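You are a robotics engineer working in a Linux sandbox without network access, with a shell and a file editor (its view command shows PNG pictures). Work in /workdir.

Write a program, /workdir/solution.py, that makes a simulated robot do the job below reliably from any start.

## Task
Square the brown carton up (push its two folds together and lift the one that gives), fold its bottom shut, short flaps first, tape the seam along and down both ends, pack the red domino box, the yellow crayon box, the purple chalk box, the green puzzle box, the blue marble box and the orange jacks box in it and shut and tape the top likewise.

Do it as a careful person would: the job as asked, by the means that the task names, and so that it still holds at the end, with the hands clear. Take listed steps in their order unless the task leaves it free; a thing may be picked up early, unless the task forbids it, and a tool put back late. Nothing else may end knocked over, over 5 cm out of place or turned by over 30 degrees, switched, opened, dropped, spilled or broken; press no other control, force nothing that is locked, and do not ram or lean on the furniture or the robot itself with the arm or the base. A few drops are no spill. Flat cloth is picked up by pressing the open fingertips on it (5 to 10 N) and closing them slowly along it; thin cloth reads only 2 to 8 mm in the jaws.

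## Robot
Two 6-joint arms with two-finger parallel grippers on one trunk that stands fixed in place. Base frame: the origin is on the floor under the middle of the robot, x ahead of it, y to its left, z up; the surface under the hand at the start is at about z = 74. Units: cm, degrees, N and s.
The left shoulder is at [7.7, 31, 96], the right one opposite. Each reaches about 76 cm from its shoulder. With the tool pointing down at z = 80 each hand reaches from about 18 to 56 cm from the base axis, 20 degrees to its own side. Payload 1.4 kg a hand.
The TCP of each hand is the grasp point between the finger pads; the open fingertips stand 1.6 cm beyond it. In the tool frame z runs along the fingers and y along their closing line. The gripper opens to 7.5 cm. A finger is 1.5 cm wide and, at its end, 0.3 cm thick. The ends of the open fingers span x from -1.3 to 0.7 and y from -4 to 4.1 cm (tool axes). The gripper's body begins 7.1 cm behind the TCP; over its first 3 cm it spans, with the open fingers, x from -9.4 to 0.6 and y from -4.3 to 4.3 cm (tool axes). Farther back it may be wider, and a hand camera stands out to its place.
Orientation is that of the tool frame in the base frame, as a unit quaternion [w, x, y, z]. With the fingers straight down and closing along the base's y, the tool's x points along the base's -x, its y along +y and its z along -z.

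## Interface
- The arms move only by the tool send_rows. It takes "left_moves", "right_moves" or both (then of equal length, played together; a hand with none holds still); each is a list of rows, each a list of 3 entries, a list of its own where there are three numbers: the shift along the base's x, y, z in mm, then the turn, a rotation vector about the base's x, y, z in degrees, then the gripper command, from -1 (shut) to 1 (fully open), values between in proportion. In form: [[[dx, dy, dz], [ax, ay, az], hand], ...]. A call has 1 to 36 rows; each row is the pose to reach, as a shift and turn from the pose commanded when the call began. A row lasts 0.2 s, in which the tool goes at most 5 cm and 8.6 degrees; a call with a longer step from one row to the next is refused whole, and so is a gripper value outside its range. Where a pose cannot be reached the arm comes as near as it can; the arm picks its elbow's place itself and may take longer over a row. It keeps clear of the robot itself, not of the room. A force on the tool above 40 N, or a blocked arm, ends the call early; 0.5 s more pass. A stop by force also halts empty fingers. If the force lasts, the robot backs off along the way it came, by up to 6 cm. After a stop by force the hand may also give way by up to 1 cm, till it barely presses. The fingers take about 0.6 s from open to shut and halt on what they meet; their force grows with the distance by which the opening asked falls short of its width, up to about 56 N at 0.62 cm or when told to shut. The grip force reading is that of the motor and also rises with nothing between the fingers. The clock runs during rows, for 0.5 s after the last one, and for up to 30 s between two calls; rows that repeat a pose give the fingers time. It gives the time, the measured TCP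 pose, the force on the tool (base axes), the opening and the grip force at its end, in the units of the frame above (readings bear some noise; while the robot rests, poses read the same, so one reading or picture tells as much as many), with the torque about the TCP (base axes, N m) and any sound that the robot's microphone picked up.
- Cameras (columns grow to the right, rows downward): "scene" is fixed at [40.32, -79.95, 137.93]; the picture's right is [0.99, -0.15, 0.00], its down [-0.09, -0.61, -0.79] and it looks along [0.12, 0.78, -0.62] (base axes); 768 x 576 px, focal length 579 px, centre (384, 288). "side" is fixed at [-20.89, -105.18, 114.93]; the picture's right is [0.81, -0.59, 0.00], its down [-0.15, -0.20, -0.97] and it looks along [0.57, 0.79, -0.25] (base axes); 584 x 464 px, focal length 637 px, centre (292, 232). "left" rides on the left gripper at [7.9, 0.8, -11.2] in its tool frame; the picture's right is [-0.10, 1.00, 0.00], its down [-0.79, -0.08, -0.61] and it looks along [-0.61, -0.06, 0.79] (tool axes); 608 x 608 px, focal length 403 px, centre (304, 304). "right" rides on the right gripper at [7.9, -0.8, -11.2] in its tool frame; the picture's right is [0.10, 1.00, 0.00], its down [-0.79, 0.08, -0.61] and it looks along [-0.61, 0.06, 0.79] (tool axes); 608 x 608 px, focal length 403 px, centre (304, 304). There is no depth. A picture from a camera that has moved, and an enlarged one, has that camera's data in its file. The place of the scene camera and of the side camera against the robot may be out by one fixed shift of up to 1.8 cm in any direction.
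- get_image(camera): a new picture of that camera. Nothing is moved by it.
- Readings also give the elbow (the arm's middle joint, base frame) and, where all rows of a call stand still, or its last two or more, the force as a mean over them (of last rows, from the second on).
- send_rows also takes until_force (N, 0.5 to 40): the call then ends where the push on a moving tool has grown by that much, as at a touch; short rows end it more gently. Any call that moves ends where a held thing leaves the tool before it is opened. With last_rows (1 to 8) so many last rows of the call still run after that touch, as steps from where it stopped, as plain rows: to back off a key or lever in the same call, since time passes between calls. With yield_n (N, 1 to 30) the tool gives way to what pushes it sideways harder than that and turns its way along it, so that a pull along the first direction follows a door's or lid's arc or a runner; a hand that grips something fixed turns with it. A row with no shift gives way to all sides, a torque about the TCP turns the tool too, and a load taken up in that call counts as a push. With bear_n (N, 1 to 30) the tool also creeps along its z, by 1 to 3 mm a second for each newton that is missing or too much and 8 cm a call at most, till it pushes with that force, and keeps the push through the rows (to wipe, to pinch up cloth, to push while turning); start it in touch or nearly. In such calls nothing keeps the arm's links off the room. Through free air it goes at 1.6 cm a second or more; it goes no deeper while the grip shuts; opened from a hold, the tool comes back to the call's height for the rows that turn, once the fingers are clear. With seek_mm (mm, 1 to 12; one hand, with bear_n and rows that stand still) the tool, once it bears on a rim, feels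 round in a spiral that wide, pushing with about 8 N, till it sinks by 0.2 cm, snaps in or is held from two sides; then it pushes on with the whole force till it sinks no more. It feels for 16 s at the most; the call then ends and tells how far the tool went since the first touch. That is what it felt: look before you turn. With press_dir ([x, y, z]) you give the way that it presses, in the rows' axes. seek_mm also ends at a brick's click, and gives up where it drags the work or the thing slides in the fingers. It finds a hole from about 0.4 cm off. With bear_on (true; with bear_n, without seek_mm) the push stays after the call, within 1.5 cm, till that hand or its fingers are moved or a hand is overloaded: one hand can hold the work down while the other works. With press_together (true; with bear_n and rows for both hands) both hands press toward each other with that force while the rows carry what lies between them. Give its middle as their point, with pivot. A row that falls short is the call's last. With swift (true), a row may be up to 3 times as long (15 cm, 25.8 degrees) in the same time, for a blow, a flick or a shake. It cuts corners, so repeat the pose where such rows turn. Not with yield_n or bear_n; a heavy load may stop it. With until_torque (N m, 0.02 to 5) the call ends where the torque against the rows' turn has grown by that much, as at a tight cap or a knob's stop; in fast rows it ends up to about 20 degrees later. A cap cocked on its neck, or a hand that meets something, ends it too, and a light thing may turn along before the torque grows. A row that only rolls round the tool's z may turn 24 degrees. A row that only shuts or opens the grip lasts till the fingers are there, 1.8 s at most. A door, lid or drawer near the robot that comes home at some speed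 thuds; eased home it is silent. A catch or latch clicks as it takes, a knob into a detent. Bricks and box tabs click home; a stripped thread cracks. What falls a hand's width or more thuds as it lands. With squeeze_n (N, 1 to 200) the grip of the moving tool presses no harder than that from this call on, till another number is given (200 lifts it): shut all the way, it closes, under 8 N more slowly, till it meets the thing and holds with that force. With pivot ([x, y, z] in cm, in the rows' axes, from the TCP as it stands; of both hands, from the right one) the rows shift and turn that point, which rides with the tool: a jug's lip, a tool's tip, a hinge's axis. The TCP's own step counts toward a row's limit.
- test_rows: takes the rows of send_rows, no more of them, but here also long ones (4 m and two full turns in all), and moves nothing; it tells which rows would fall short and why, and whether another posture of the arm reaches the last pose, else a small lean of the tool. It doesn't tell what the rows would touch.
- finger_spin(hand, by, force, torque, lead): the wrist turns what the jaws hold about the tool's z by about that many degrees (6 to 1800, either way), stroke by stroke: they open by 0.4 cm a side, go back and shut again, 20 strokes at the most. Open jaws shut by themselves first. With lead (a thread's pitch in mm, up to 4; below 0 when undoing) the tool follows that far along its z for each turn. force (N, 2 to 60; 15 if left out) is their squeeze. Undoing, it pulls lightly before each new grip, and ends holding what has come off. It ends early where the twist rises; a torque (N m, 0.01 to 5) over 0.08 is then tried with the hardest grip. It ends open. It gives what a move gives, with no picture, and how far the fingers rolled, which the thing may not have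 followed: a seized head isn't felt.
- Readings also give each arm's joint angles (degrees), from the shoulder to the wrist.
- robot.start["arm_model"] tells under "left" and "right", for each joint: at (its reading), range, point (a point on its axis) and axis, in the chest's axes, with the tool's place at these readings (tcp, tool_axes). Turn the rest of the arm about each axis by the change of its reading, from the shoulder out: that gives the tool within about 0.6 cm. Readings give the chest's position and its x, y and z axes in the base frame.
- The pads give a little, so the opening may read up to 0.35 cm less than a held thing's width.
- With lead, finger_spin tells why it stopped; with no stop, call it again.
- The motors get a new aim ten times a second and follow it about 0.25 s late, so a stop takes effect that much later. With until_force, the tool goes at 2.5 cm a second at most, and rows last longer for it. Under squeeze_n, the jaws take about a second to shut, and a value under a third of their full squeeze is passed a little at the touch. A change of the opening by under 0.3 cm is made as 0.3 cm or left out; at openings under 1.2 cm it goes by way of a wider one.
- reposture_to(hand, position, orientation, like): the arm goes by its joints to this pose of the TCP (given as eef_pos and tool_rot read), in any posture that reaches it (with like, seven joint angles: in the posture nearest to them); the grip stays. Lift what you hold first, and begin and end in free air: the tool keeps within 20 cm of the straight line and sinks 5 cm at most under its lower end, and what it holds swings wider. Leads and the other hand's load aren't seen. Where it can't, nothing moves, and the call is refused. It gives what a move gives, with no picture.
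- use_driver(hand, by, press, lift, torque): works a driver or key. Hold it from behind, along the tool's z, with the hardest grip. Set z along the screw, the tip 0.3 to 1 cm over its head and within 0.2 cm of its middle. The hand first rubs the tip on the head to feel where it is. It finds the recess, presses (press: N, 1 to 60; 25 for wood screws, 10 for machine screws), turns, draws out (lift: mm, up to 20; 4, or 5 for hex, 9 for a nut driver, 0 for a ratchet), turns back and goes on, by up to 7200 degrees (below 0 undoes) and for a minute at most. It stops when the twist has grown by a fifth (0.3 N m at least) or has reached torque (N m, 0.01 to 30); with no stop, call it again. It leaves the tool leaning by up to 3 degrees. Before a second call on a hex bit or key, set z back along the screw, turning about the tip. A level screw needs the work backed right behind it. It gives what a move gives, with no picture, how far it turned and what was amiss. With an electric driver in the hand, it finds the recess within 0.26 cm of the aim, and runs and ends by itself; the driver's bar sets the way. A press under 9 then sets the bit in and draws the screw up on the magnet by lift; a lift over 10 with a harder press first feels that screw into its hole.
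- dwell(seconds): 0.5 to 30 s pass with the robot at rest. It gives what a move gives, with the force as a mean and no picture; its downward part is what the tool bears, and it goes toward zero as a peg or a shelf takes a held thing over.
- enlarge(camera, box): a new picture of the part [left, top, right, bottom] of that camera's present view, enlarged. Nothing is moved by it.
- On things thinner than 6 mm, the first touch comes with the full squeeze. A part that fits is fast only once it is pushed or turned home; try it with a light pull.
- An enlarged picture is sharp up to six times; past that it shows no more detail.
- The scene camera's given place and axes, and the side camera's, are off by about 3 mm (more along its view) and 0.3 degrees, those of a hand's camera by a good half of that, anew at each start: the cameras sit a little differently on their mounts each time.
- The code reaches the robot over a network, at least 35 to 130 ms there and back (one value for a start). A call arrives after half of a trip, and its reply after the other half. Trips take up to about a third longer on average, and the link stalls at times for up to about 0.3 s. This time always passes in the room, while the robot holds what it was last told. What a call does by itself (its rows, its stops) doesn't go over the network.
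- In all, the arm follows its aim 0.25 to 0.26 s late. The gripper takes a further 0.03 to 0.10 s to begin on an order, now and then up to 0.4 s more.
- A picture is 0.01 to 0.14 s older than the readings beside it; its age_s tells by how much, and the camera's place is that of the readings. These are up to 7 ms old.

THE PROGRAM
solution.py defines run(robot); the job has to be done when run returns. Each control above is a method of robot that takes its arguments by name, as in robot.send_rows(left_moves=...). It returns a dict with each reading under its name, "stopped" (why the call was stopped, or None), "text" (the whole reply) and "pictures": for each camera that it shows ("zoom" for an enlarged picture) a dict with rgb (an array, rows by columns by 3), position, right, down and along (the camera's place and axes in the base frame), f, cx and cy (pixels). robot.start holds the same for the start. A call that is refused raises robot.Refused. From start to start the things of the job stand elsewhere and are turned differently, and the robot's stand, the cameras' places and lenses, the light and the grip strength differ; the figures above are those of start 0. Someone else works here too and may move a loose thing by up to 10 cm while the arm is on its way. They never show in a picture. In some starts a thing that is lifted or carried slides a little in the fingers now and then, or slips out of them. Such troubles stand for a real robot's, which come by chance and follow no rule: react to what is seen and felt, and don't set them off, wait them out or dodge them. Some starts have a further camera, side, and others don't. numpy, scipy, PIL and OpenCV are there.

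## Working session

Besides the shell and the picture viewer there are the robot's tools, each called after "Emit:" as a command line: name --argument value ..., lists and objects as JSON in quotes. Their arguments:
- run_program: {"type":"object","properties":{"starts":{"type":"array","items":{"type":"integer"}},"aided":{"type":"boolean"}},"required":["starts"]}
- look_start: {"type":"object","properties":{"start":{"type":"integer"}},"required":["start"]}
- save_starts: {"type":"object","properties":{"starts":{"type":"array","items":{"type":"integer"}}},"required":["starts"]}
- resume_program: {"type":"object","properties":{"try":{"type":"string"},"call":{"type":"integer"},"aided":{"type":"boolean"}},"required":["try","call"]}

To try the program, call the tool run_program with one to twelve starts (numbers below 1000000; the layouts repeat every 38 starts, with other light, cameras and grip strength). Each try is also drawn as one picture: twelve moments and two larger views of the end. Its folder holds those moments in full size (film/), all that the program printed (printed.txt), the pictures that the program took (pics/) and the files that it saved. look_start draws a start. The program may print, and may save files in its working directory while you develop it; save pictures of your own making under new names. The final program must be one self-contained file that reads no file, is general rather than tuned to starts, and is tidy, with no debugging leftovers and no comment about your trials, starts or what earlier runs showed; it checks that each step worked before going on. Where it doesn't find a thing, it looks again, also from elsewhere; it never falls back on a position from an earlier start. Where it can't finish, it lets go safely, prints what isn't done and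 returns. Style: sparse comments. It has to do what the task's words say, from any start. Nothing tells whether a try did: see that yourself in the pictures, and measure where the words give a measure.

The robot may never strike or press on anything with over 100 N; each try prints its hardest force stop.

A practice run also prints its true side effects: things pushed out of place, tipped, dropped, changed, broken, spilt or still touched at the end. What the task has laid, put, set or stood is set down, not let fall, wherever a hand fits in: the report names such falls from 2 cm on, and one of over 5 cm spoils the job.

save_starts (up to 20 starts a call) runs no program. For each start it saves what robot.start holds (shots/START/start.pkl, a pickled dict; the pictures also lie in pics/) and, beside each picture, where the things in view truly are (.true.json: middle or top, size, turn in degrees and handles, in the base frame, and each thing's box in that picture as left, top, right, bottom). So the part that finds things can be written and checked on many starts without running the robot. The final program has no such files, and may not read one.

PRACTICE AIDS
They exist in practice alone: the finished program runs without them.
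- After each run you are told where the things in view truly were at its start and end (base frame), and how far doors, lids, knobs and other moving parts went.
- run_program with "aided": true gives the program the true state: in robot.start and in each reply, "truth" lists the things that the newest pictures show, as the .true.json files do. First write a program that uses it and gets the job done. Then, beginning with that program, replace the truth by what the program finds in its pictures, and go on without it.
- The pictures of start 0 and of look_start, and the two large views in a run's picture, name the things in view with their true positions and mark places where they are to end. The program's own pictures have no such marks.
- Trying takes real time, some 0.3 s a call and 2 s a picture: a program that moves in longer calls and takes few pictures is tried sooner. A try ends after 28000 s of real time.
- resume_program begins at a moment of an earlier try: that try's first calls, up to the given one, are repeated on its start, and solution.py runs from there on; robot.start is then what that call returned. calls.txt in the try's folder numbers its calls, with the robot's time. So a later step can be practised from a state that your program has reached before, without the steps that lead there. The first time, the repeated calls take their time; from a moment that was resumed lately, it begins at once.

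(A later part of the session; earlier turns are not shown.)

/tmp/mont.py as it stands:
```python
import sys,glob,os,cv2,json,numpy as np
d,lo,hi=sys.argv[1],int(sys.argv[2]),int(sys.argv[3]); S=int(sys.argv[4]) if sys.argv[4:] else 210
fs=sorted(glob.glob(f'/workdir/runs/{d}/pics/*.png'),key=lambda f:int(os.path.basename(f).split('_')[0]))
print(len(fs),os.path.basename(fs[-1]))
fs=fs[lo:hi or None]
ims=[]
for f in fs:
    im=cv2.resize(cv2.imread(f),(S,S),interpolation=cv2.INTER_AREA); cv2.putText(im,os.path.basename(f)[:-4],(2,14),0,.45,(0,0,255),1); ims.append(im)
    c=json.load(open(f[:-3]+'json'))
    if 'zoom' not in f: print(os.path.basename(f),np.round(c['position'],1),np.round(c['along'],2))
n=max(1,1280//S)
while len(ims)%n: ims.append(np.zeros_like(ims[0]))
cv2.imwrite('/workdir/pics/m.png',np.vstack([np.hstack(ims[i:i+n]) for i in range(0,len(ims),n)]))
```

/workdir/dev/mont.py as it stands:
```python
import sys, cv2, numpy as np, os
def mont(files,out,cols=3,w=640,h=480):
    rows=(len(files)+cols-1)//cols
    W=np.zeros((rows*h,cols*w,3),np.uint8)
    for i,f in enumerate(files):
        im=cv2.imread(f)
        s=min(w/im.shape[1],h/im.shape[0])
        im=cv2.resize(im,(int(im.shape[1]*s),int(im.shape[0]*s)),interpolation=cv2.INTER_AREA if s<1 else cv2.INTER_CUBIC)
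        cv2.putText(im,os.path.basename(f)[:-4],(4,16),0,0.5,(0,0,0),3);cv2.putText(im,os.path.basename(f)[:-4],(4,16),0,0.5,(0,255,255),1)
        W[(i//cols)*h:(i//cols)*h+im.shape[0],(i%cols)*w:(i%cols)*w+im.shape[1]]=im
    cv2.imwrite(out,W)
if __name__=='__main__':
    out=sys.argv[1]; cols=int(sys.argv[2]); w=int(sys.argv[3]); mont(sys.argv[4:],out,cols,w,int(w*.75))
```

View /workdir/pics/sheet.png

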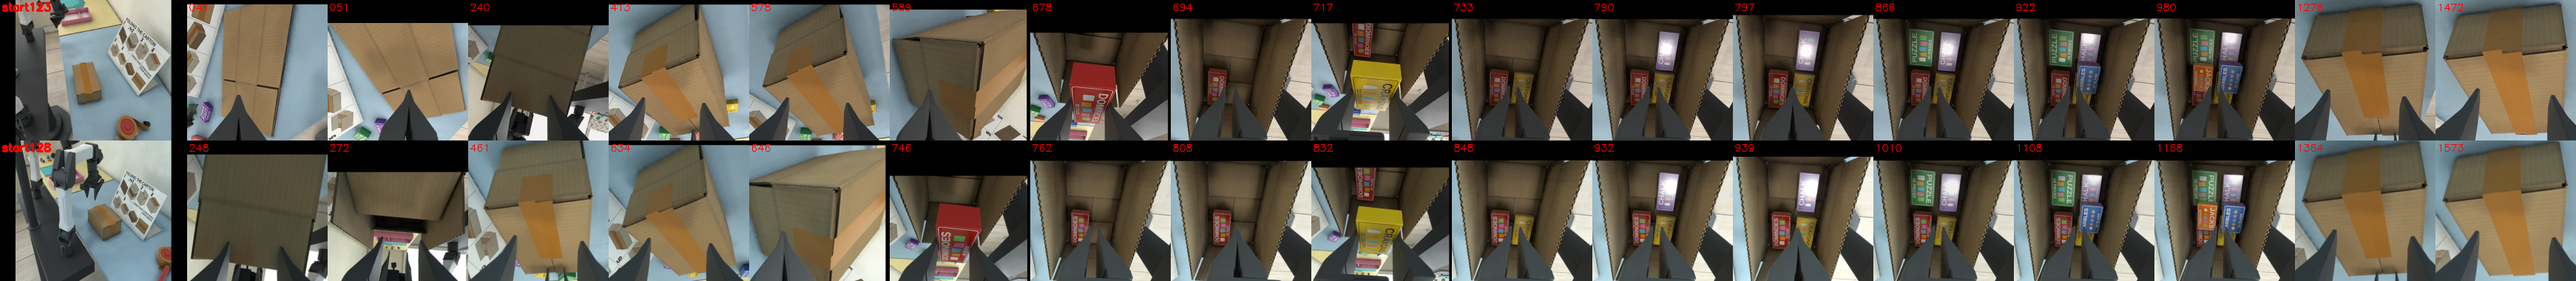

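```bash
cd /workdir && sed -n 305,600p src2/i_job.py; sed -n 755,836p src2/i_job.py; sed -n 90,117p src2/f_look.py
```

```text
        if held:
            bot.move(**{h: p[3:-1] for h, p in paths.items()}, step=1, turn=3, rows=3)
            self.things["carton"] = carton(-90), goal
        bot.jaws(left=4, right=4)
        bot.move(**{h: p[-1 if held else 0] for h, p in paths.items()}, step=1.5)

    def upper(self, near, short, far):
        """The standing carton's shape, with these angles of the flaps that are up."""
        if self.things["carton"][0].roll < 0:
            shape = carton(-90, 90, (near, short, far, short), OPEN)
        else:
            shape = carton(90, 90, SHUT, (far, short, near, short))
        shape.flaps = near, short, far
        return shape

    def standing(self, states):
        """The shapes that the standing carton may have, with its upper flaps in one of these states."""
        loose = self.things["carton"][0].roll < 0 and (0, 0, 0) in states
        return [self.upper(*state) for state in states] + (SHEARED + UNEVEN * self.uneven) * loose

    def hinges(self):
        shape, T = self.things["carton"]
        return shifted(T, (shape.middle + HINGE - 0.1) * Z)

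    def spread_long_flaps(self, most):
        """Bends both long flaps outward, so that the short ones can pass between them."""
        bot, B = self.bot, self.hinges()
        u, v = B[:3, 0], B[:3, 1]
        # the empty sleeve shears, unless the jaws straddle the flaps and pull right against each other
        opening, along, aside = (5, 0.5, 2.2) if self.things["carton"][0].roll < 0 else (0, -1.5, -0.8)

        def inside(hand, angle, up=0.0):
            s = bot.arm[hand].side
            p = apply(B, (along * s, -s * (WIDE + aside + 6 * sind(angle)), 5.7 * cosd(angle) + up))
            return reaching(p, aim(leaning(s * u, 40), -s * u))

        bot.jaws(**each(opening))
        self.approach(**both(inside, -20, 5))
        bot.settle(*HANDS, tries=2)
        bot.move(**both(inside, -20), step=1.5)
        force = 2.0
        for angle in np.linspace(0, most, 4):
            bot.move(**both(inside, angle), push={"left": -force * v, "right": force * v}, step=0.8, rows=3)
            force = np.clip(force + 0.8 + 0.75 * (bot.miss("left") - bot.miss("right")) @ v, 1, 9)
        bot.move(**both(inside, -10), push=each(0 * Z), step=1)
        bot.move(**both(inside, -10, 5))
        self.see_carton(free=HANDS)

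    def fold_short_flaps(self):
        for spread in (0, 16, 26):
            if spread:
                self.spread_long_flaps(spread)
                self.true_up()
            # the empty sleeve slides away from the stiffer flap, so after a miss they are first broken in singly
            turns = [(88, [h]) for h in HANDS if self.uneven] + [(120, HANDS)]
            self.uneven = self.things["carton"][0].roll < 0
            for most, pushing in turns:
                before, went = self.where("carton"), self.push_short_flaps(most, pushing)
                if went and pushing is HANDS:
                    self.see_carton([self.upper(0, 65, 0)], reach=3)
                    shift, turn = gap(before, self.where("carton"))
                    expect(shift < 2.5 and turn < 11, "a short flap is still up")
                    self.uneven = False
                    return
                self.see_carton(self.standing([(0, a, 0) for a in (0, 25, 44)]), reach=4, turn=10, free=HANDS)
                if not went:
                    break
        raise Failure("the short flaps do not fold")

    def push_short_flaps(self, most, pushing):
        """A hand that doesn't push its flap in braces its end wall. Tells whether the flaps went."""
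        bot, B = self.bot, self.hinges()
        u = B[:3, 0]

        def inward(hand, angle):
            angle *= hand in pushing
            return bot.arm[hand].side * u * cosd(angle) - Z * sind(angle)

        def on_flap(hand, angle, off=0.5, radius=None):
            s, angle = bot.arm[hand].side, angle * (hand in pushing)
            out = (radius or (5.8 if hand in pushing else -2)) * (s * u * sind(angle) + Z * cosd(angle))
            p = apply(B, (-s * LONG, 0, -BOARD)) + out - off * inward(hand, angle)
            return reaching(p, aim(leaning(s * u, np.interp(angle, (0, 45, 90, 135), (56, 40, 32, 22))), -s * u))

        bot.jaws(left=5, right=5, rows=2)
        self.approach(**both(on_flap, 0, 4))
        bot.settle(*HANDS)
        bot.move(**both(on_flap, 0))
        force = 2.0
        for angle in [*range(12, most, 16), most]:
            bot.move(**both(on_flap, angle), push={h: force * inward(h, angle) for h in HANDS}, step=1)
            lags = [-bot.miss(h) @ inward(h, angle) for h in HANDS]
            if np.mean(lags) > 1.6 or max(np.linalg.norm(bot.miss(h)) for h in HANDS) > 2.8:
                break
            force = np.clip(force + 1.5 * np.mean(lags) + 0.3, 1, 8)
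        back = [a for a in (90, 60) if a < angle] or [angle]
        bot.move(**{h: [on_flap(h, a, 0.5 if h in pushing else 2) for a in back] for h in HANDS}, push=each(0 * Z),
                 step=1.5)
        bot.move(**(both(on_flap, 30, 2, 9) if angle > 70 else both(on_flap, 0, 3, 7)))
        return angle > most - 15

    def fold_far_flap(self, ajar):
        """Both hands pinch it at its root and turn it in; the right hand ends pressing it down."""
        bot, B = self.bot, self.hinges()
        u, v = B[:3, 0], B[:3, 1]

        def pinch(hand, angle, radius, x=5.8, lean=32, beyond=0.0, back=0.0, off=0.0, tilt=None):
            s = bot.arm[hand].side
            R = rot(u, angle if tilt is None else tilt) @ aim(leaning(s * u, lean), -s * u)
            p = apply(B, (-s * x, WIDE + beyond, 0)) + rot(u, angle) @ (radius * Z + off * v)
            return reaching(p - back * R[:, 2], R)

        def end_grip(angle, back=0.0):
            return pinch("left", angle, 5.5, x=8.2, lean=74, back=back)

        def pin(angle, off):
            return pinch("right", angle, 5.0, x=1.5, lean=45, off=off, tilt=5)

        def seen_anew(*shapes, **options):
            self.see_carton(shapes, **options)
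            return self.hinges(), *self.hinges()[:3, :2].T

        def turn_in(first):
            """One hand pinches first; the other keeps its short flap down until the far one covers it."""
            second, down = OTHER[first], each(1.5)
            bot.move(**both(pinch, 15, 10.5, beyond=2.2))
            bot.settle(*HANDS)
            bot.move(**both(pinch, 15, 5, beyond=1), step=1.2)
            for opening in (6, 5, 3.5, 1.5):
                bot.move(**both(pinch, 15, 0.6), opening={first: opening, second: max(opening, 3.5)},
                         push={h: -down[h] * Z for h in HANDS}, step=1, rows=4)
                down = {h: np.clip(down[h] + 3 * bot.miss(h)[2], 0, 9) for h in HANDS}
            for hand, angles in ((first, (22, 29, 36)), (second, (43, 51))):
                bot.jaws(**{hand: 0}, squeeze=25, rows=5)
                expect(0.1 < bot.width(hand) < 1.7, "the fingers have missed the far flap")
                for angle in angles:
                    bot.move(**both(pinch, angle, 0.6), push={h: -down[h] * Z for h in HANDS}, turn=3)
                    down = {h: np.clip(down[h] + 2.5 * bot.miss(h)[2], 2, 9) for h in HANDS}
                    # a short flap that has sprung up stops the far one, which then prises the jaws open
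                    if bot.miss(first)[2] > 1.9 or 25 < angle < 40 and bot.width(first) > 0.55:
                        bot.move(**both(pinch, 15, 0.6), push=each(0 * Z), turn=3)
                        bot.jaws(left=6, right=6)
                        bot.move(**both(pinch, 15, 5, beyond=1), step=1.2)
                        return False
            return True

        if ajar < 20:
            bot.jaws(left=6, right=6)
            first = "left" if self.things["carton"][0].roll > 0 else "right"
            if not turn_in(first):
                B, u, v = seen_anew(reach=2, turn=8)
                expect(turn_in(OTHER[first]), "the far flap jams on the short ones")
            bot.move(left=bot.goal("left"), opening={"left": 2}, push={"left": 0 * Z, "right": -5 * Z}, rows=3)
            bot.move(left=[pinch("left", 51, 4, x=7.5, lean=45), end_grip(51)], step=1.2, turn=5)
        else:
            bot.jaws(left=3.5)
            self.approach(left=end_grip(ajar, 6), right=shifted(pin(73, 4), 5 * Z))
            bot.settle("left")
            bot.move(left=end_grip(ajar), step=1.2)
        bot.settle("left", tries=1)
        bot.jaws(left=0, squeeze=25, rows=5)
        expect(0.1 < bot.width("left") < 1.2, "the fingers have missed the far flap's end")
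        bot.press(left=-6 * Z, right=0 * Z)
        if ajar < 20:
            bot.jaws(right=2)
            bot.move(right=pinch("right", 51, 0.8, back=10), step=1.5)
        bot.move(left=end_grip(74), push={"left": -7 * Z}, turn=2.5)
        bot.jaws(right=0)
        B, u, v = seen_anew(self.upper(0, 90, 74), reach=3.5, turn=10)
        bot.move(right=[shifted(bot.goal("right"), 3 * Z), pin(73, 4)])
        bot.settle("right")
        bot.move(right=pin(73, 0.3), step=1)
        bot.press(right=-13 * Z - 1.0 * v + 1.5 * u, left=0 * Z)
        bot.move(left=shifted(end_grip(74), 1.1 * Z), opening={"left": 3}, rows=5)
        bot.move(left=shifted(end_grip(74, 5), 1.1 * Z), step=1.2)
        bot.move(right=pin(90, 0.3), push={"right": -17 * Z}, step=0.5)
        bot.move(left=shifted(end_grip(74, 5), 9 * Z))
        self.see_carton([self.upper(0, 90, 90)], reach=2.5)
        expect(self.pressing("right", 2.7, 2.5), "the far flap is not down")

    def pressing(self, hand, across, within):
        """Whether the fingertip lies on the shut flaps, this far beyond the seam."""
        _, y, z = apply(inv(self.hinges()), self.bot.tip(hand))
        return abs(y - across) < within and abs(z - 0.6) < 1.3

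    def fold_near_flap(self):
        """The left hand pushes it over, and ends pressing on both long flaps."""
        bot, B = self.bot, self.hinges()
        u, v, arm = B[:3, 0], B[:3, 1], bot.arm["left"]
        pinned, drift, more = bot.miss("right") @ v, 0.0, 0.0

        def on_flap(angle, off=0.0):
            R = rot(u, np.interp(angle, (0, 90), (20, 0))) @ aim(leaning(u, 40), -u)
            arm.tip = vec(0.5, -1.8 * np.sign(R[:, 1] @ v), 1.6)
            return reaching(apply(B, (-3, drift - WIDE, 0)) + rot(u, -angle) @ (5.9 * Z - (0.4 + off) * v), R, arm.tip)

        bot.jaws(left=3.6)
        bot.travel("left", shifted(on_flap(0, 1.5), 5 * Z))
        bot.settle("left")
        bot.move(left=on_flap(0, 1.5), step=1.5)
        for angle, force in ((0, 1), (10, 3.5), (20, 5.5), (32, 6.5), (45, 7.5), (60, 8.5), (75, 9.5), (90, 11)):
            way = rot(u, -angle) @ v
            pushes = {"left": (force + more) * way, "right": 0.5 * v - 19 * Z}
            bot.move(left=on_flap(angle), push=pushes, step=1, rows=3)
            drift = np.clip(bot.miss("right") @ v - pinned, -0.7, 2.5)
            more = np.clip(more - 1.5 * (bot.tip("left") - apply(on_flap(angle), arm.tip)) @ way, -1, 5)
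        arm.tip = FINGERTIP
        bot.press(left=-22 * Z, right=-3 * Z)
        bot.move(right=shifted(bot.goal("right"), 5 * Z + 3 * u), push={"right": 0 * Z}, step=1)
        self.see_carton([self.upper(90, 90, 90)], reach=2, free=["right"])
        expect(self.pressing("left", 0, 2), "the long flaps are not down")

    def hold_down(self):
        """The left hand presses on the seam near its left end."""
        bot, B = self.bot, self.hinges()
        T = reaching(apply(B, (-8.3, 0, 0.4)), aim(leaning(B[:3, 0], 40), -B[:3, 0]), vec(0.5, 0, 1.6))
        if bot.idle(["left"]):
            bot.jaws(left=6.5, rows=2)
            self.approach(left=shifted(T, 7 * Z))
            bot.settle("left")
            bot.move(left=shifted(T, 2.2 * Z), push={"left": -4 * Z}, step=1)
        elif gap(bot.goal("left"), T)[0] > 2.5:
            bot.move(left=shifted(bot.goal("left"), 2 * Z), push={"left": 0 * Z}, step=0.6)
            bot.move(left=shifted(T, 2.2 * Z))
        else:
            return
        bot.move(left=T, push={"left": -18 * Z}, opening={"left": 3.6}, step=0.6)

    def tape_reaches(self, length):
        """Whether tape is to be seen down the right end wall, and this far along the seam."""
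        for bearing in (-15, 20):
            B = self.hinges()
            close = self.glance("right", apply(B, (6, 0, -2)), 30, rot(Z, bearing) @ B[:3, 0], 45)
            views = self.see_carton([self.upper(90, 90, 90)], reach=2, views=[close] if close else [])
            down, along = self.tape_seen(self.hinges(), views)
            if down > 4 and along > length:
                return True
        return False

    def tape_half(self, length):
        """Tapes the right end, so that the tape then reaches this far along the seam."""
        for force in (5, 6, 7):
            if not self.held:
                self.pick_gun()
            if self.bot.idle(["left"]):
                self.hold_down()
                if length < 15:
                    self.see_carton(self.standing([(90, 90, 90), (40, 90, 90), (90, 90, 40)]), reach=2)
                    expect(min(self.things["carton"][0].flaps) == 90, "the long flaps are not down")
            self.strip(self.hinges(), force, self.hold_down)
            self.rest_gun()
            if length > 15:
                self.let_up()
            if self.tape_reaches(length):
                return self.let_up()
        raise Failure("the tape does not stick")

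    def let_up(self):
        if not self.bot.idle(["left"]):
            self.bot.move(left=shifted(self.bot.goal("left"), 4 * Z), push={"left": 0 * Z}, step=1)
            self.see_carton(free=HANDS)

    def fold_and_tape(self):
        """Folds the upper flaps down from where they stand, and lays the first strip."""
        near, short, far = self.things["carton"][0].flaps
        self.stage_gun()
        if self.things["carton"][0].limp:
            self.true_up()
            self.slide(self.landing, within=(6, 13))
        else:
            self.slide(self.spot, within=(2, 6) if far < 20 else (4, 8))
        if near < 40:
            if short < 45:
                self.flap_states = FLAP_STATES[:3]
                self.fold_short_flaps()
            self.flap_states = FLAP_STATES[2:8]
            self.fold_far_flap(far)
            self.flap_states = FLAP_STATES[5:10]
            self.fold_near_flap()
        self.flap_states = FLAP_STATES[6:]
        self.tape_half(12)

    def tape_on(self):
        self.stage_gun()
        self.slide(self.spot, within=(3, 7))
        self.tape_half(20.5)

    def turn_over(self):
        if self.things["carton"][0].roll == -90:
            self.slide(self.spot, within=(4, 8))
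            self.tumble()
        if self.things["carton"][0] is LYING:
            self.flap_states = FLAP_STATES[:1]
            self.set_on_end(UPRIGHT)

    def way_in(self, name):
                self.search(name, toy_sides(name))
            expect(name not in self.things, f"the {name} box is not in the carton")

    def recover(self):
        """Lets go, and sees how the carton has been left."""
        self.let_go()
        if self.table is None:
            return
        shape = self.things["carton"][0]
        if shape.roll == 0:
            shapes = [carton(0, wall) for wall in (2, 25, 50, 70, 90, 110)] + [carton(-90)]
        elif shape is LYING:
            shapes = [LYING, UPRIGHT]
        else:
            shapes = self.standing(self.flap_states) + [LYING] * (shape.roll < 0 and shape.flaps[0] == 90)
        views = self.see_carton(shapes, reach=6, turn=30, free=HANDS)
        shape, T = self.things["carton"]
        if shape.roll % 180 and shape.wall == 90 and len(self.flap_states) > 1:
            views += filter(None, (self.glance(h, T[:3, 3] + shape.middle * Z, 40) for h in HANDS
                                   if all(view.camera != h for view in views)))
            self.see_flaps(views)

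    def see_flaps(self, views):
        """Finds the angles at which the upper flaps have been left standing."""
        def best(states, T):
            return max((Sighting(views, self.upper(*state), T) for state in states), key=lambda s: s.evidence)

        seen = best(self.flap_states, self.where("carton"))
        for i in (1, 2, 0) if seen.shape.flaps[0] < 90 else ():
            old = seen.shape.flaps
            angles = [a for a in range(old[i] - 15, old[i] + 16, 3) if 0 <= a <= 90]
            seen = best([(*old[:i], a, *old[i + 1:]) for a in angles], seen.T)
        self.things["carton"] = seen.shape, seen.T

    def persist(self, step, *args):
        """Does a step; after a mishap, puts things in order and does it again."""
        mishaps, self.missed = 0.0, []
        for arm in self.bot.arm.values():
            arm.shy = 0.0
        while True:
            try:
                if mishaps:
                    self.recover()
                return step(*args)
            except Exception as trouble:
                mishaps += 0.5 if isinstance(trouble, Moved) else 1
                if mishaps >= 7:
                    raise

    def steps(self):
        def seal(end):
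            return [(f"folding the {end} shut", self.fold_and_tape),
                    (f"turning the carton for the {end}'s second strip", lambda: self.slide(self.spot, half_turn=True)),
                    (f"taping the {end}'s second end", self.tape_on)]

        return [("finding the carton", self.calibrate), ("finding the other things", self.survey),
                ("making room", self.make_room), ("squaring the carton", self.square),
                ("standing it on end", self.stand), *seal("bottom"), ("turning it upright", self.turn_over),
                *[(f"packing the {name} box", lambda name=name: self.pack(name)) for name in TOYS],
                *seal("top"), ("putting the tape gun back", self.return_gun)]

    def leave(self):
        """Lets go of everything, and takes the hands clear."""
        for step in (self.let_go, self.return_gun, lambda: self.bot.stand_back(BENCH)):
            try:
                step()
            except Exception as trouble:
                print("While clearing up:", trouble)


def run(robot):
    job = Job(robot)
    steps = job.steps()
    for i, (what, step) in enumerate(steps):
        try:
            job.persist(step)
        except Exception as trouble:
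            print(f"Stopped: {trouble}. Not done: {', '.join(what for what, _ in steps[i:])}.")
            break
    else:
        print("The carton is packed and taped.")
    job.leave()
                return
        raise Failure(f"the {name} is not to be found")

    def see_carton(self, shapes=None, guess=None, reach=1.5, turn=5.0, free=(), views=()):
        """Finds the carton near the guess, in the likeliest of these shapes. The free hands may go and look."""
        bot = self.bot
        shapes, guess = shapes or [self.things["carton"][0]], self.where("carton") if guess is None else guess
        middle = guess[:3, 3] + shapes[0].middle * Z
        bot.stand_back(apply(guess, shapes[0].corners[::3]), free)
        views = [bot.view("scene", middle, 21 + reach), *views]

        def best(reach, turn):
            return max((locate(views, shape, guess, reach, turn) for shape in shapes), key=lambda s: s.merit)

        seen = best(reach, turn)
        if not seen.sure or seen.share < 0.8 or seen.doubt > 0.15:
            idle = [h for h in bot.idle() if all(v.camera != h for v in views)]
            views += filter(None, (self.glance(h, middle, 40) if h in free else bot.view(h) for h in idle))
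            seen = best(reach, turn)
        if not seen.fair or seen.merit < 0.8:
            views[0] = bot.view("scene", middle, 36)
            near, far = best(reach, turn), best(14, 60)
            if far.fair and (not seen.fair or far.merit > near.merit + 0.1):
                seen = far
        expect(seen.fair, "the carton is not to be seen as it should be")
        self.things["carton"] = seen.shape, seen.T
        return views
```

```bash
cd /workdir && ls runs/154_start127/pics/*.png | xargs -n1 basename | sort -n | tr '\n' ' '; echo; sed -n 195,275p runs/154_start127/calls.txt | cut -c1-170; cat src2/c_things.py
```

```text
000_left.png 000_right.png 000_scene.png 000_side.png 005_zoom.png 008_zoom.png 009_scene.png 014_left.png 018_left.png 022_left.png 026_left.png 029_left.png 033_left.png 036_left.png 040_left.png 046_right.png 050_right.png 053_right.png 057_right.png 061_right.png 065_right.png 068_right.png 072_right.png 073_zoom.png 076_scene.png 077_zoom.png 081_right.png 084_right.png 088_left.png 091_left.png 097_right.png 115_zoom.png 119_zoom.png 124_right.png 140_right.png 142_zoom.png 147_zoom.png 149_left.png 151_right.png 164_zoom.png 169_zoom.png 171_left.png 173_right.png 204_zoom.png 209_zoom.png 211_left.png 226_zoom.png 229_zoom.png 234_zoom.png 236_left.png 238_right.png 258_zoom.png 260_left.png 262_right.png 263_zoom.png 270_zoom.png 273_left.png 276_right.png 277_zoom.png 282_zoom.png 284_left.png 286_right.png 297_zoom.png 300_left.png 303_right.png 304_zoom.png 331_zoom.png 373_zoom.png 375_right.png 376_zoom.png 387_zoom.png 389_left.png 390_zoom.png 418_zoom.png 421_right.png 422_zoom.png 427_right.png 443_right.png 444_zoom.png 490_zoom.png 493_left.png 496_right.png 501_right.png 510_zoom.png 512_left.png 517_zoom.png 519_right.png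 530_zoom.png 533_zoom.png 536_left.png 540_right.png 546_zoom.png 549_left.png 552_right.png 559_zoom.png 562_left.png 565_right.png 571_zoom.png 574_left.png 577_right.png 
195 335.2 s send_rows
196 335.3 s enlarge
197 338.0 s send_rows
198 343.0 s send_rows
199 347.5 s send_rows
200 347.6 s enlarge
201 348.7 s dwell
202 348.8 s get_image
203 349.9 s dwell
204 350.0 s get_image
205 351.5 s send_rows
206 352.5 s send_rows
207 353.5 s send_rows
208 354.9 s send_rows
209 356.0 s send_rows
210 357.1 s send_rows
211 358.1 s send_rows
212 359.1 s send_rows
213 359.2 s test_rows
214 360.4 s send_rows
215 360.5 s test_rows
216 361.5 s send_rows
217 361.6 s test_rows
218 362.6 s send_rows
219 362.7 s test_rows
220 363.7 s send_rows
221 365.3 s send_rows
222 366.9 s send_rows
223 367.0 s enlarge
224 368.2 s dwell
225 368.3 s get_image
226 369.4 s dwell
227 369.5 s get_image
228 369.8 s enlarge
229 372.4 s send_rows
230 373.8 s send_rows
231 375.2 s send_rows
232 376.6 s send_rows
233 382.8 s send_rows
234 382.9 s enlarge
235 388.7 s send_rows
236 389.8 s dwell
237 389.9 s get_image
238 392.5 s send_rows
239 393.6 s dwell
240 393.7 s get_image
241 398.1 s enlarge
242 419.3 s send_rows
243 424.4 s send_rows
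244 428.7 s send_rows
245 428.8 s enlarge
246 429.9 s dwell
247 430.0 s get_image
248 431.1 s dwell
249 431.2 s get_image
250 433.5 s send_rows
251 435.3 s send_rows
252 437.1 s send_rows
253 438.4 s send_rows
254 439.5 s send_rows
255 441.1 s send_rows
256 443.3 s send_rows
257 447.6 s send_rows
258 451.1 s send_rows
259 451.2 s enlarge
260 455.6 s send_rows
261 456.7 s dwell
262 456.8 s get_image
263 459.0 s send_rows
264 460.1 s dwell
265 460.2 s get_image
266 460.6 s enlarge
267 463.8 s send_rows
268 463.9 s test_rows
269 467.3 s send_rows
270 467.4 s test_rows
271 468.4 s send_rows
272 469.4 s send_rows
273 469.5 s test_rows
274 471.5 s send_rows
275 471.6 s test_rows


# ---------------------------------------------------------------- the things

LONG, WIDE, BOARD, FLAP, HINGE = 11.0, 7.5, 0.35, 7.62, 4.57


def panels(wall, bottom, top, frame):
    """The carton's boards. In the frame, at its middle, x runs along the long walls and y to its top."""
    lean, parts = WIDE * vec(cosd(wall), 0, sind(wall)), []
    folds = [-LONG * X - lean, LONG * X - lean, LONG * X + lean, -LONG * X + lean]
    for i in range(4):
        a, b = folds[i], folds[(i + 1) % 4]
        half, hinge = np.linalg.norm(b - a) / 2, HINGE - BOARD * (i % 2)
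        T = frame @ pose((a + b) / 2, np.column_stack([unit(b - a), Y, np.cross(unit(b - a), Y)]))
        parts.append(block((-half, half), (-hinge, hinge), (-BOARD, 0), "card", T))
        for end, angle in ((-1, bottom[i]), (1, top[i])):
            if angle is not None:
                F = T @ pose((0, end * hinge, -BOARD / 2), rot(X, end * angle))
                parts.append(block((0.25 - half, half - 0.25), (0, end * FLAP), (-BOARD / 2, BOARD / 2), "card", F))
    return parts


OPEN, SHUT = (0, 0, 0, 0), (90, 90, 90, 90)


@lru_cache(maxsize=None)
def carton(roll, wall=90, bottom=OPEN, top=OPEN):
    """The carton on the table, rolled about its length: 0 on a long wall, -90 bottom up, 90 upright."""
    frame = pose(R=rot(X, roll))
    low = min(part.corners[:, 2].min() for part in panels(wall, bottom, top, frame))
    shape = Shape(panels(wall, bottom, top, shifted(frame, -low * Z)), 1.0)
    shape.middle, shape.roll, shape.wall, shape.flaps = -low, roll, wall, (0, 0, 0)
    shape.bottom, shape.limp = bottom, max(bottom) < 45
    return shape


TOYS = {"red": (10, 4.8, 3.4), "yellow": (9.2, 5.2, 2.2), "purple": (8.5, 4.5, 2.6),
        "green": (7.5, 5.5, 3.6), "blue": (7, 5, 3.6), "orange": (6.2, 4.4, 3.0)}


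@lru_cache(maxsize=None)
def toy(colour, size):
    shape = Shape([block((-size[0] / 2, size[0] / 2), (-size[1] / 2, size[1] / 2), (0, size[2]), colour)], 0.6)
    shape.size = size
    return shape


def toy_sides(colour):
    """The toy lying flat, on its side and on its end."""
    a, b, c = TOYS[colour]
    return [toy(colour, size) for size in ((a, b, c), (a, c, b), (b, c, a))]


ROLLER, HANDLE = vec(10.9, -6.1, 3.2), vec(-8.6, -3.0, 2.3)


def gun_parts(T, tape="tape", roller="black"):
    return [disc((0, 0), 5.4, (0.8, 5.6), tape, T), disc(ROLLER, 1.2, (0.8, 5.6), roller, T),
            disc((0, 0), 3.65, (5.5, 5.65), "red", T), block((-18.8, -5.8), (-4.1, -1.9), (1.7, 4.1), "red", T)]


def gun_plate(T):
    return [Prism([(-7.4, -4.2), (10.9, -6.5), (11.5, -5.9), (3.3, 1.3), (-7.4, 1.1)], 0, 0.4, "grey", T),
            disc((0, 0), 3.65, (0.7, 0.9), "red", T)]


@lru_cache(maxsize=None)
def tape_gun(roll=0, pitch=0):
    """The tape gun on the table, rolled about its handle; at 0 it lies on its plate."""
    frame = pose(R=rot(Y, -pitch) @ rot(X, roll))
    low = min(part.corners[:, 2].min() for part in gun_parts(frame)[:3]) if roll else 0
    frame = shifted(frame, -apply(frame, 3.2 * Z) * (1, 1, 0) - low * Z)
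    shape = Shape(gun_parts(frame, "brown", "brown") + gun_plate(frame) if roll else gun_parts(frame), 0.7)
    shape.frame, shape.roll = frame, roll
    return shape


GUN, FALLEN_GUNS = tape_gun(), [tape_gun(-90, 22.4), tape_gun(-90, 31), tape_gun(90, 6), tape_gun(180, 4)]
SIGN = Shape([block((0, 0.4), (-21.1, 21.1), (0, 30.1), "white", pose(R=rot(Y, 30)))], 1.5)
```

```bash
cd /workdir && python /tmp/mont.py 154_start127 48 72 320 >/dev/null; cp pics/m.png pics/m127.png; grep -n "FLAP_STATES =\|SHEARED =\|UNEVEN =" -A2 src2/*.py; sed -n 1,298p src2/b_see.py | grep -n "class Sighting" -A110
```

```text
src2/i_job.py:6:SHEARED = [carton(-90, wall) for wall in (55, 72, 108, 125)]
src2/i_job.py:7:UNEVEN = [carton(-90, 90, (0, a, 0, b)) for a, b in product((0, 30, 65), repeat=2) if a != b or a == 30]
src2/i_job.py-8-LYING_PLACE = vec(48.6, -18.5)
src2/i_job.py-9-# the angles at which the near, the short and the far upper flaps may be left standing
src2/i_job.py:10:FLAP_STATES = [(0, 0, 0), (0, 30, 0), (0, 65, 0), (0, 75, 12), (0, 80, 28), (0, 85, 42), (0, 88, 53), (25, 88, 53),
src2/i_job.py-11-               (42, 88, 42), (53, 88, 53), (90, 90, 90)]
src2/i_job.py-12-# where in the carton each toy's inner lower edge is set down
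216:class Sighting:
217-    """A pose of a shape, with the number of its edge points in sight, the share that fits and its doubt in cm."""
218-
219-    def __init__(self, views, shape, T, reaches=(0.8, 0.5, 0.3, 0.2), move=slid, doubt=(3.0, 3.0, 30.0)):
220-        x = np.zeros(len(doubt))
221-        for reach in reaches:
222-            pairs = [(v, *v.edges(shape, move(T, x), reach)) for v in views]
223-            scales = [np.linalg.norm(v.T[:3, 3] - T[:3, 3]) / v.f for v in views]
224-
225-            def misses(x):
226-                U = move(T, x)
227-                return np.concatenate([((v.project(apply(U, p)) - at) * n).sum(1) * scale
228-                                       for (v, p, at, n, _), scale in zip(pairs, scales)])
229-
230-            x, H = robust_fit(misses, x, reach / 2, np.array(doubt) * 8)
231-        self.shape, self.T, self.count = shape, move(T, x), sum(pair[4] for pair in pairs)
232-        self.share = (np.abs(misses(x)) < 0.2).sum() / max(self.count, 1)
233-        self.doubt = 0.4 * np.sqrt(np.diag(np.linalg.inv(H[:3, :3]))[:2].sum())
234-        scores = np.array([v.agreement(shape, self.T, np.zeros((1, 3)), 0.35) for v in views])[..., 0]
235-        self.score, self.shown = scores[:, 0].sum() / max(scores[:, 1].sum(), 0.3), scores[:, 1].max()
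236-        self.merit, self.evidence = self.score + self.share, self.count * (self.share + self.score / 2 - 0.3)
237-        found = sum(len(v.edges(shape, self.T, 0.35)[0]) for v in views) / max(self.count, 1)
238-        self.fair = self.count >= 40 and self.doubt < 0.3 and found + self.score > 0.5
239-        self.sure = self.fair and self.share > 0.55 and self.score > 0.25
240-
241-
242-def locate(views, shape, guess, reach, turn):
243-    """Looks for the shape on the table, up to reach (cm) and turn (degrees) from the guess."""
244-    radius = np.linalg.norm(shape.corners[:, :2], axis=1).max()
245-    step, poses = float(np.clip(reach / 3, 0.5, min(2.0, radius / 4))), [guess]
246-    while True:
247-        pace = np.degrees(1.3 * step / radius)
248-        grid = step * np.arange(-int(reach / step + 0.5), int(reach / step + 0.5) + 1)
249-        shifts = np.array([(x, y, 0) for x in grid for y in grid])
250-        ranked = []
251-        for T in poses:
252-            for yaw in pace * np.arange(-int(turn / pace + 0.5), int(turn / pace + 0.5) + 1):
253-                U = slid(T, (0, 0, yaw))
254-                score = sum(v.agreement(shape, U, shifts, 0.8 * step)[0] for v in views)
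255-                ranked.append((score.max(), shifted(U, shifts[score.argmax()])))
256-        ranked.sort(key=lambda r: -r[0])
257-        poses = []
258-        for score, T in ranked:
259-            apart = all(gap(T, U)[0] > 1.5 * step or gap(T, U)[1] > 2.5 * pace for U in poses)
260-            if apart and len(poses) < 3 and score >= ranked[0][0] - 0.3 * abs(ranked[0][0]):
261-                poses.append(T)
262-        if step <= 0.7:
263-            return max((Sighting(views, shape, T) for T in poses), key=lambda s: s.merit)
264-        step, reach, turn = step / 2, step, pace
265-
266-
267-def from_above(view, colour, height=0.0):
268-    """For each cell of a level over the table: whether the view shows it, and how much it is of the colour."""
269-    pixels = view.project(CELLS + height * Z)
270-    free = view.sample(view.free, pixels)
271-    return free, free * view.sample(view.likeness(colour), pixels)
272-
273-
274-def spots(view, colour, height, size, count):
275-    """Where patches of a colour, about that many cm across, lie at a height over the table."""
276-    heat = ndimage.gaussian_filter(from_above(view, colour, height)[1], 0.7 * size)
277-    peaks = np.argwhere((heat == ndimage.maximum_filter(heat, int(2 * size))) & (heat > 0.15))
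278-    return [CELLS[i, j] for i, j in sorted(peaks, key=lambda p: -heat[p[0], p[1]])[:count]]
279-
280-
281-class Tabletop:
282-    """The table's top: the rectangle along whose rim the views show the table's colour end."""
283-
284-    def __init__(self, views):
285-        seen, blue = np.sum([from_above(v, "table") for v in views], 0)
286-        vote, best = (2 * blue - seen) / np.maximum(seen, 1), (0, None)
287-        around = np.stack(np.meshgrid(*[np.arange(-73, 73.1, 0.5)] * 2, [0], indexing="ij"), -1)[:, :, 0]
288-        for yaw in range(-90, 90):
289-            off = (np.abs(around @ rot(Z, yaw))[..., :2] - TABLE_SIZE / 2).max(-1)
290-            score = fftconvolve(vote, -off * np.exp(-off ** 2 / 2), "same")
291-            middle = CELLS[np.unravel_index(score.argmax(), score.shape)]
292-            best = max(best, (score.max(), pose(middle, rot(Z, yaw))), key=lambda b: b[0])
293-        expect(best[0] > 300, "the table is not to be seen")
294-        self.outline = block(*np.outer(TABLE_SIZE, (-0.5, 0.5)), (-1e3, 1e3), "table", best[1])
295-
296-    def inset(self, pts):
297-        """How far inside the table's edge the outermost of the points lies."""
298-        return -self.outline.outside(np.asarray(pts, float)).max()
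```

View /workdir/pics/m127.png

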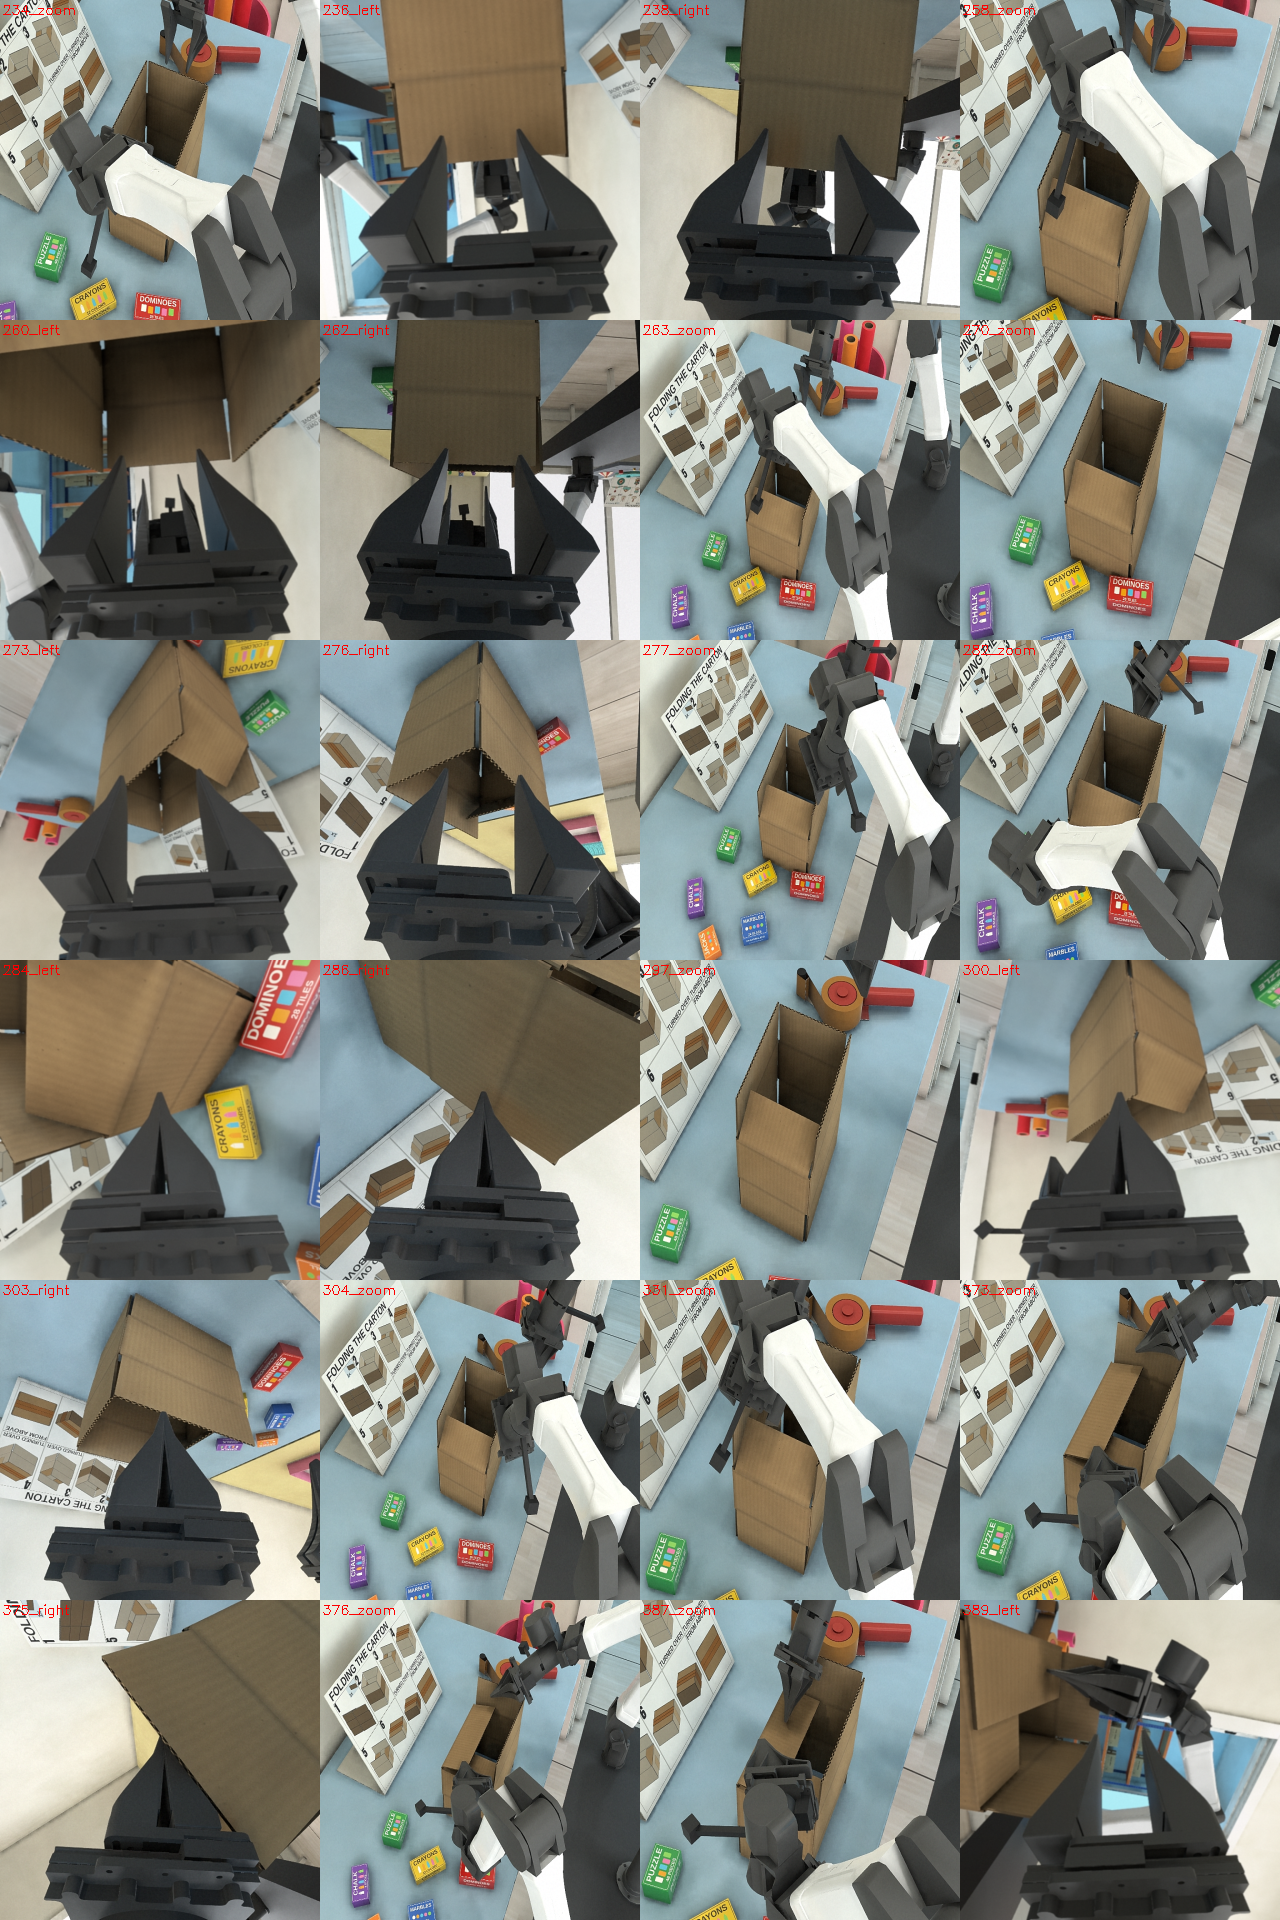

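```bash
cd /workdir && grep -n "uneven" src2/*.py; cat mk.sh go.sh; ls -t exp | head -8; for f in $(ls -t exp | head -2); do echo "== $f"; cat exp/$f; done; ls runs/154_start127; sed -n 13,50p src2/i_job.py; sed -n 10,24p src2/f_look.py
```

```text
src2/i_job.py:26:    inside, effort, flap_states, uneven = dict.fromkeys(TOYS, 0.0), 7, FLAP_STATES[:1], False
src2/i_job.py:294:            wide = shifted(poses[0], 1.8 * self.uneven * bot.arm[hand].side * T[:3, 0])
src2/i_job.py:323:        return [self.upper(*state) for state in states] + (SHEARED + UNEVEN * self.uneven) * loose
src2/i_job.py:359:            turns = [(88, [h]) for h in HANDS if self.uneven] + [(120, HANDS)]
src2/i_job.py:360:            self.uneven = self.things["carton"][0].roll < 0
src2/i_job.py:367:                    self.uneven = False
#!/bin/bash
# usage: mk.sh exp/file.py  -> solution.py = src2/*.py + dev2 + file
cd /workdir; cat src2/*.py exp/dev2.py "$@" > solution.py; python3 -m py_compile solution.py && echo built
#!/bin/bash
# usage: go.sh FROM|- TO [file]
cd /workdir; f=$([ "$1" = - ] && echo None || echo "'$1'"); echo "FROM,TO=$f,'$2'" > /tmp/fromto.py; ./mk.sh ${3:-exp/f3.py} /tmp/fromto.py
[ "$1" != - ] && grep "CHECKPOINT ${1#*/} " runs/${1%/*}/log.txt
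gh.py
gg.py
pp.py
un.py
dev2.py
self.py
ff.py
p64.py
== gh.py
def main(robot):
    j=upgrade(begin(robot,'152_start117/survey')); resync(j,560)
    j.things['purple']=j.things['purple'][0],placed(27,19.7,-20)
    j.spot=vec(43,-13); j.landing=j.spot
    j.things['carton']=j.upper(90,90,90),placed(43.3,-13,-90)
    sh=carton(-90,90,(90,90,90,90),OPEN); sh.flaps=(90,90,90); j.things['carton']=sh,placed(43.3,-13,-90)
    j.zones=[block((-17, 20), (-14.5, 16), (-1, 9), None, placed(*j.spot, -90))]
    j.flap_states=FLAP_STATES[6:]
    j.things['gun']=GUN,placed(52.5,-43.7,120)@pose((4,.8,0))
    j.find('gun')
    j.persist(j.stage_gun); report(j)
    j.persist(j.return_gun); report(j); log('DONE')
_loc=locate
def locate(views,shape,*a):
    s=_loc(views,shape,*a)
    if shape is GUN and sys._getframe(1).f_code.co_name=='take': log('  close',show(s.T),s.count,round(s.share,2),round(s.score,2),round(s.doubt,2),s.fair,s.sure)
    return s
== gg.py
def main(robot):
    j=begin(robot)
    for name,(what,step) in zip(NAMES[:2],j.steps()):
        j.persist(step); checkpoint(j,name)
    report(j); log('home',show(j.gun_home@pose((-4,-.8,0))))
    if abs(j.where('red')[0,3]-33.1)<3:
        j.zones=[]
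        home,j.gun_home=j.gun_home,placed(48.7,-63.2,23)@pose((4,.8,0))
        j.persist(j.move_gun,[j.gun_home]); report(j); j.gun_home=home
        log('off',gap(*(T @ pose((-4, -1, 0)) for T in (j.where("gun"), j.gun_home))))
        j.persist(j.return_gun); report(j); log('DONE')
_loc=locate
def locate(views,shape,*a):
    s=_loc(views,shape,*a)
    if shape is GUN and sys._getframe(1).f_code.co_name=='take': log('  close',show(s.T),s.count,round(s.share,2),round(s.score,2),round(s.doubt,2),s.fair,s.sure)
    return s
calls.txt
film
film.png
pics
printed.txt
solution.py
SLOTS = {"red": (-5, 1.5, 0.7), "yellow": (-5, -2.1, 1.4), "purple": (5, -2.1, 1.4), "green": (5, 1.5, 0.7),
         "blue": (0, -1.7, 3.4), "orange": (0, 1.5, 4.3)}
# how far off its middle a toy is gripped, so that it comes to lie nearer the end wall than the hand can go
JUT = {"red": 0.3, "yellow": 0.45, "purple": 0.75, "green": 0.95, "blue": 0, "orange": 0}


def over_carton(T, pts):
    return (np.abs(apply(inv(T), pts)[..., :2]) < (LONG, WIDE)).all(-1)


class Job(Gunner):
    """The steps of the job."""

    inside, effort, flap_states, uneven = dict.fromkeys(TOYS, 0.0), 7, FLAP_STATES[:1], False

    def make_room(self):
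        """Chooses the place to work at, and clears it and the carton's way there."""
        edge = next((x for x in range(10, 44) if self.table.inset([(x, -8, TABLE), (x, -20, TABLE)]) > 0), None)
        expect(edge, "there is no place on the table that both hands can work at")
        self.spot = vec(np.clip(edge + 11, 43, 49), -13)
        self.landing, self.berth = self.spot + (0, 0.8 * (self.spot[0] - 43)), vec(max(self.spot[0], 47), -24)
        start, end = self.where("carton"), placed(*self.berth, -90)
        self.zones = [block((-20 - 1.5 * t, 20 + 2.5 * t), (-13.5, 13.5), (-1, 9), None, blend(start, end, t))
                      for t in np.linspace(0, 1, 5)]
        self.zones.append(block((-17, 20), (-14.5, 16), (-1, 9), None, placed(*self.spot, -90)))
        if self.in_the_way(*self.things["gun"]):
            self.stage_gun()
        for name in sorted(TOYS, key=lambda n: self.where(n)[0, 3]):
            if self.in_the_way(*self.things[name]):
                self.move_toy(name, lambda: self.waiting_places(name))
        self.zones = self.zones[-2:]

    def waiting_places(self, name):
        places = self.free_places(name, np.arange(24, 66, 3), np.arange(-4, 42, 3), (-60, -20, 20, 90), self.zones)
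        base = self.bot.arm["left"].base
        places.sort(key=lambda p: max(45, np.linalg.norm(p[1][:3, 3] - base)) / 8 - min(p[0], 4.5) + abs(p[1][1, 0]))
        return [T for room, T in places[:60] if room > 1]

class Lookout:
    """Knows where the things are."""

    def __init__(self, robot):
        self.bot = Bot(robot)
        self.things, self.held, self.table_views, self.zones = self.bot.obstacles, {}, [], []
        self.table, self.gun_home, self.missed = None, None, []

    def where(self, name):
        return self.things[name][1]

    def corners(self, name):
        shape, T = self.things[name]
        return apply(T, shape.corners)
```

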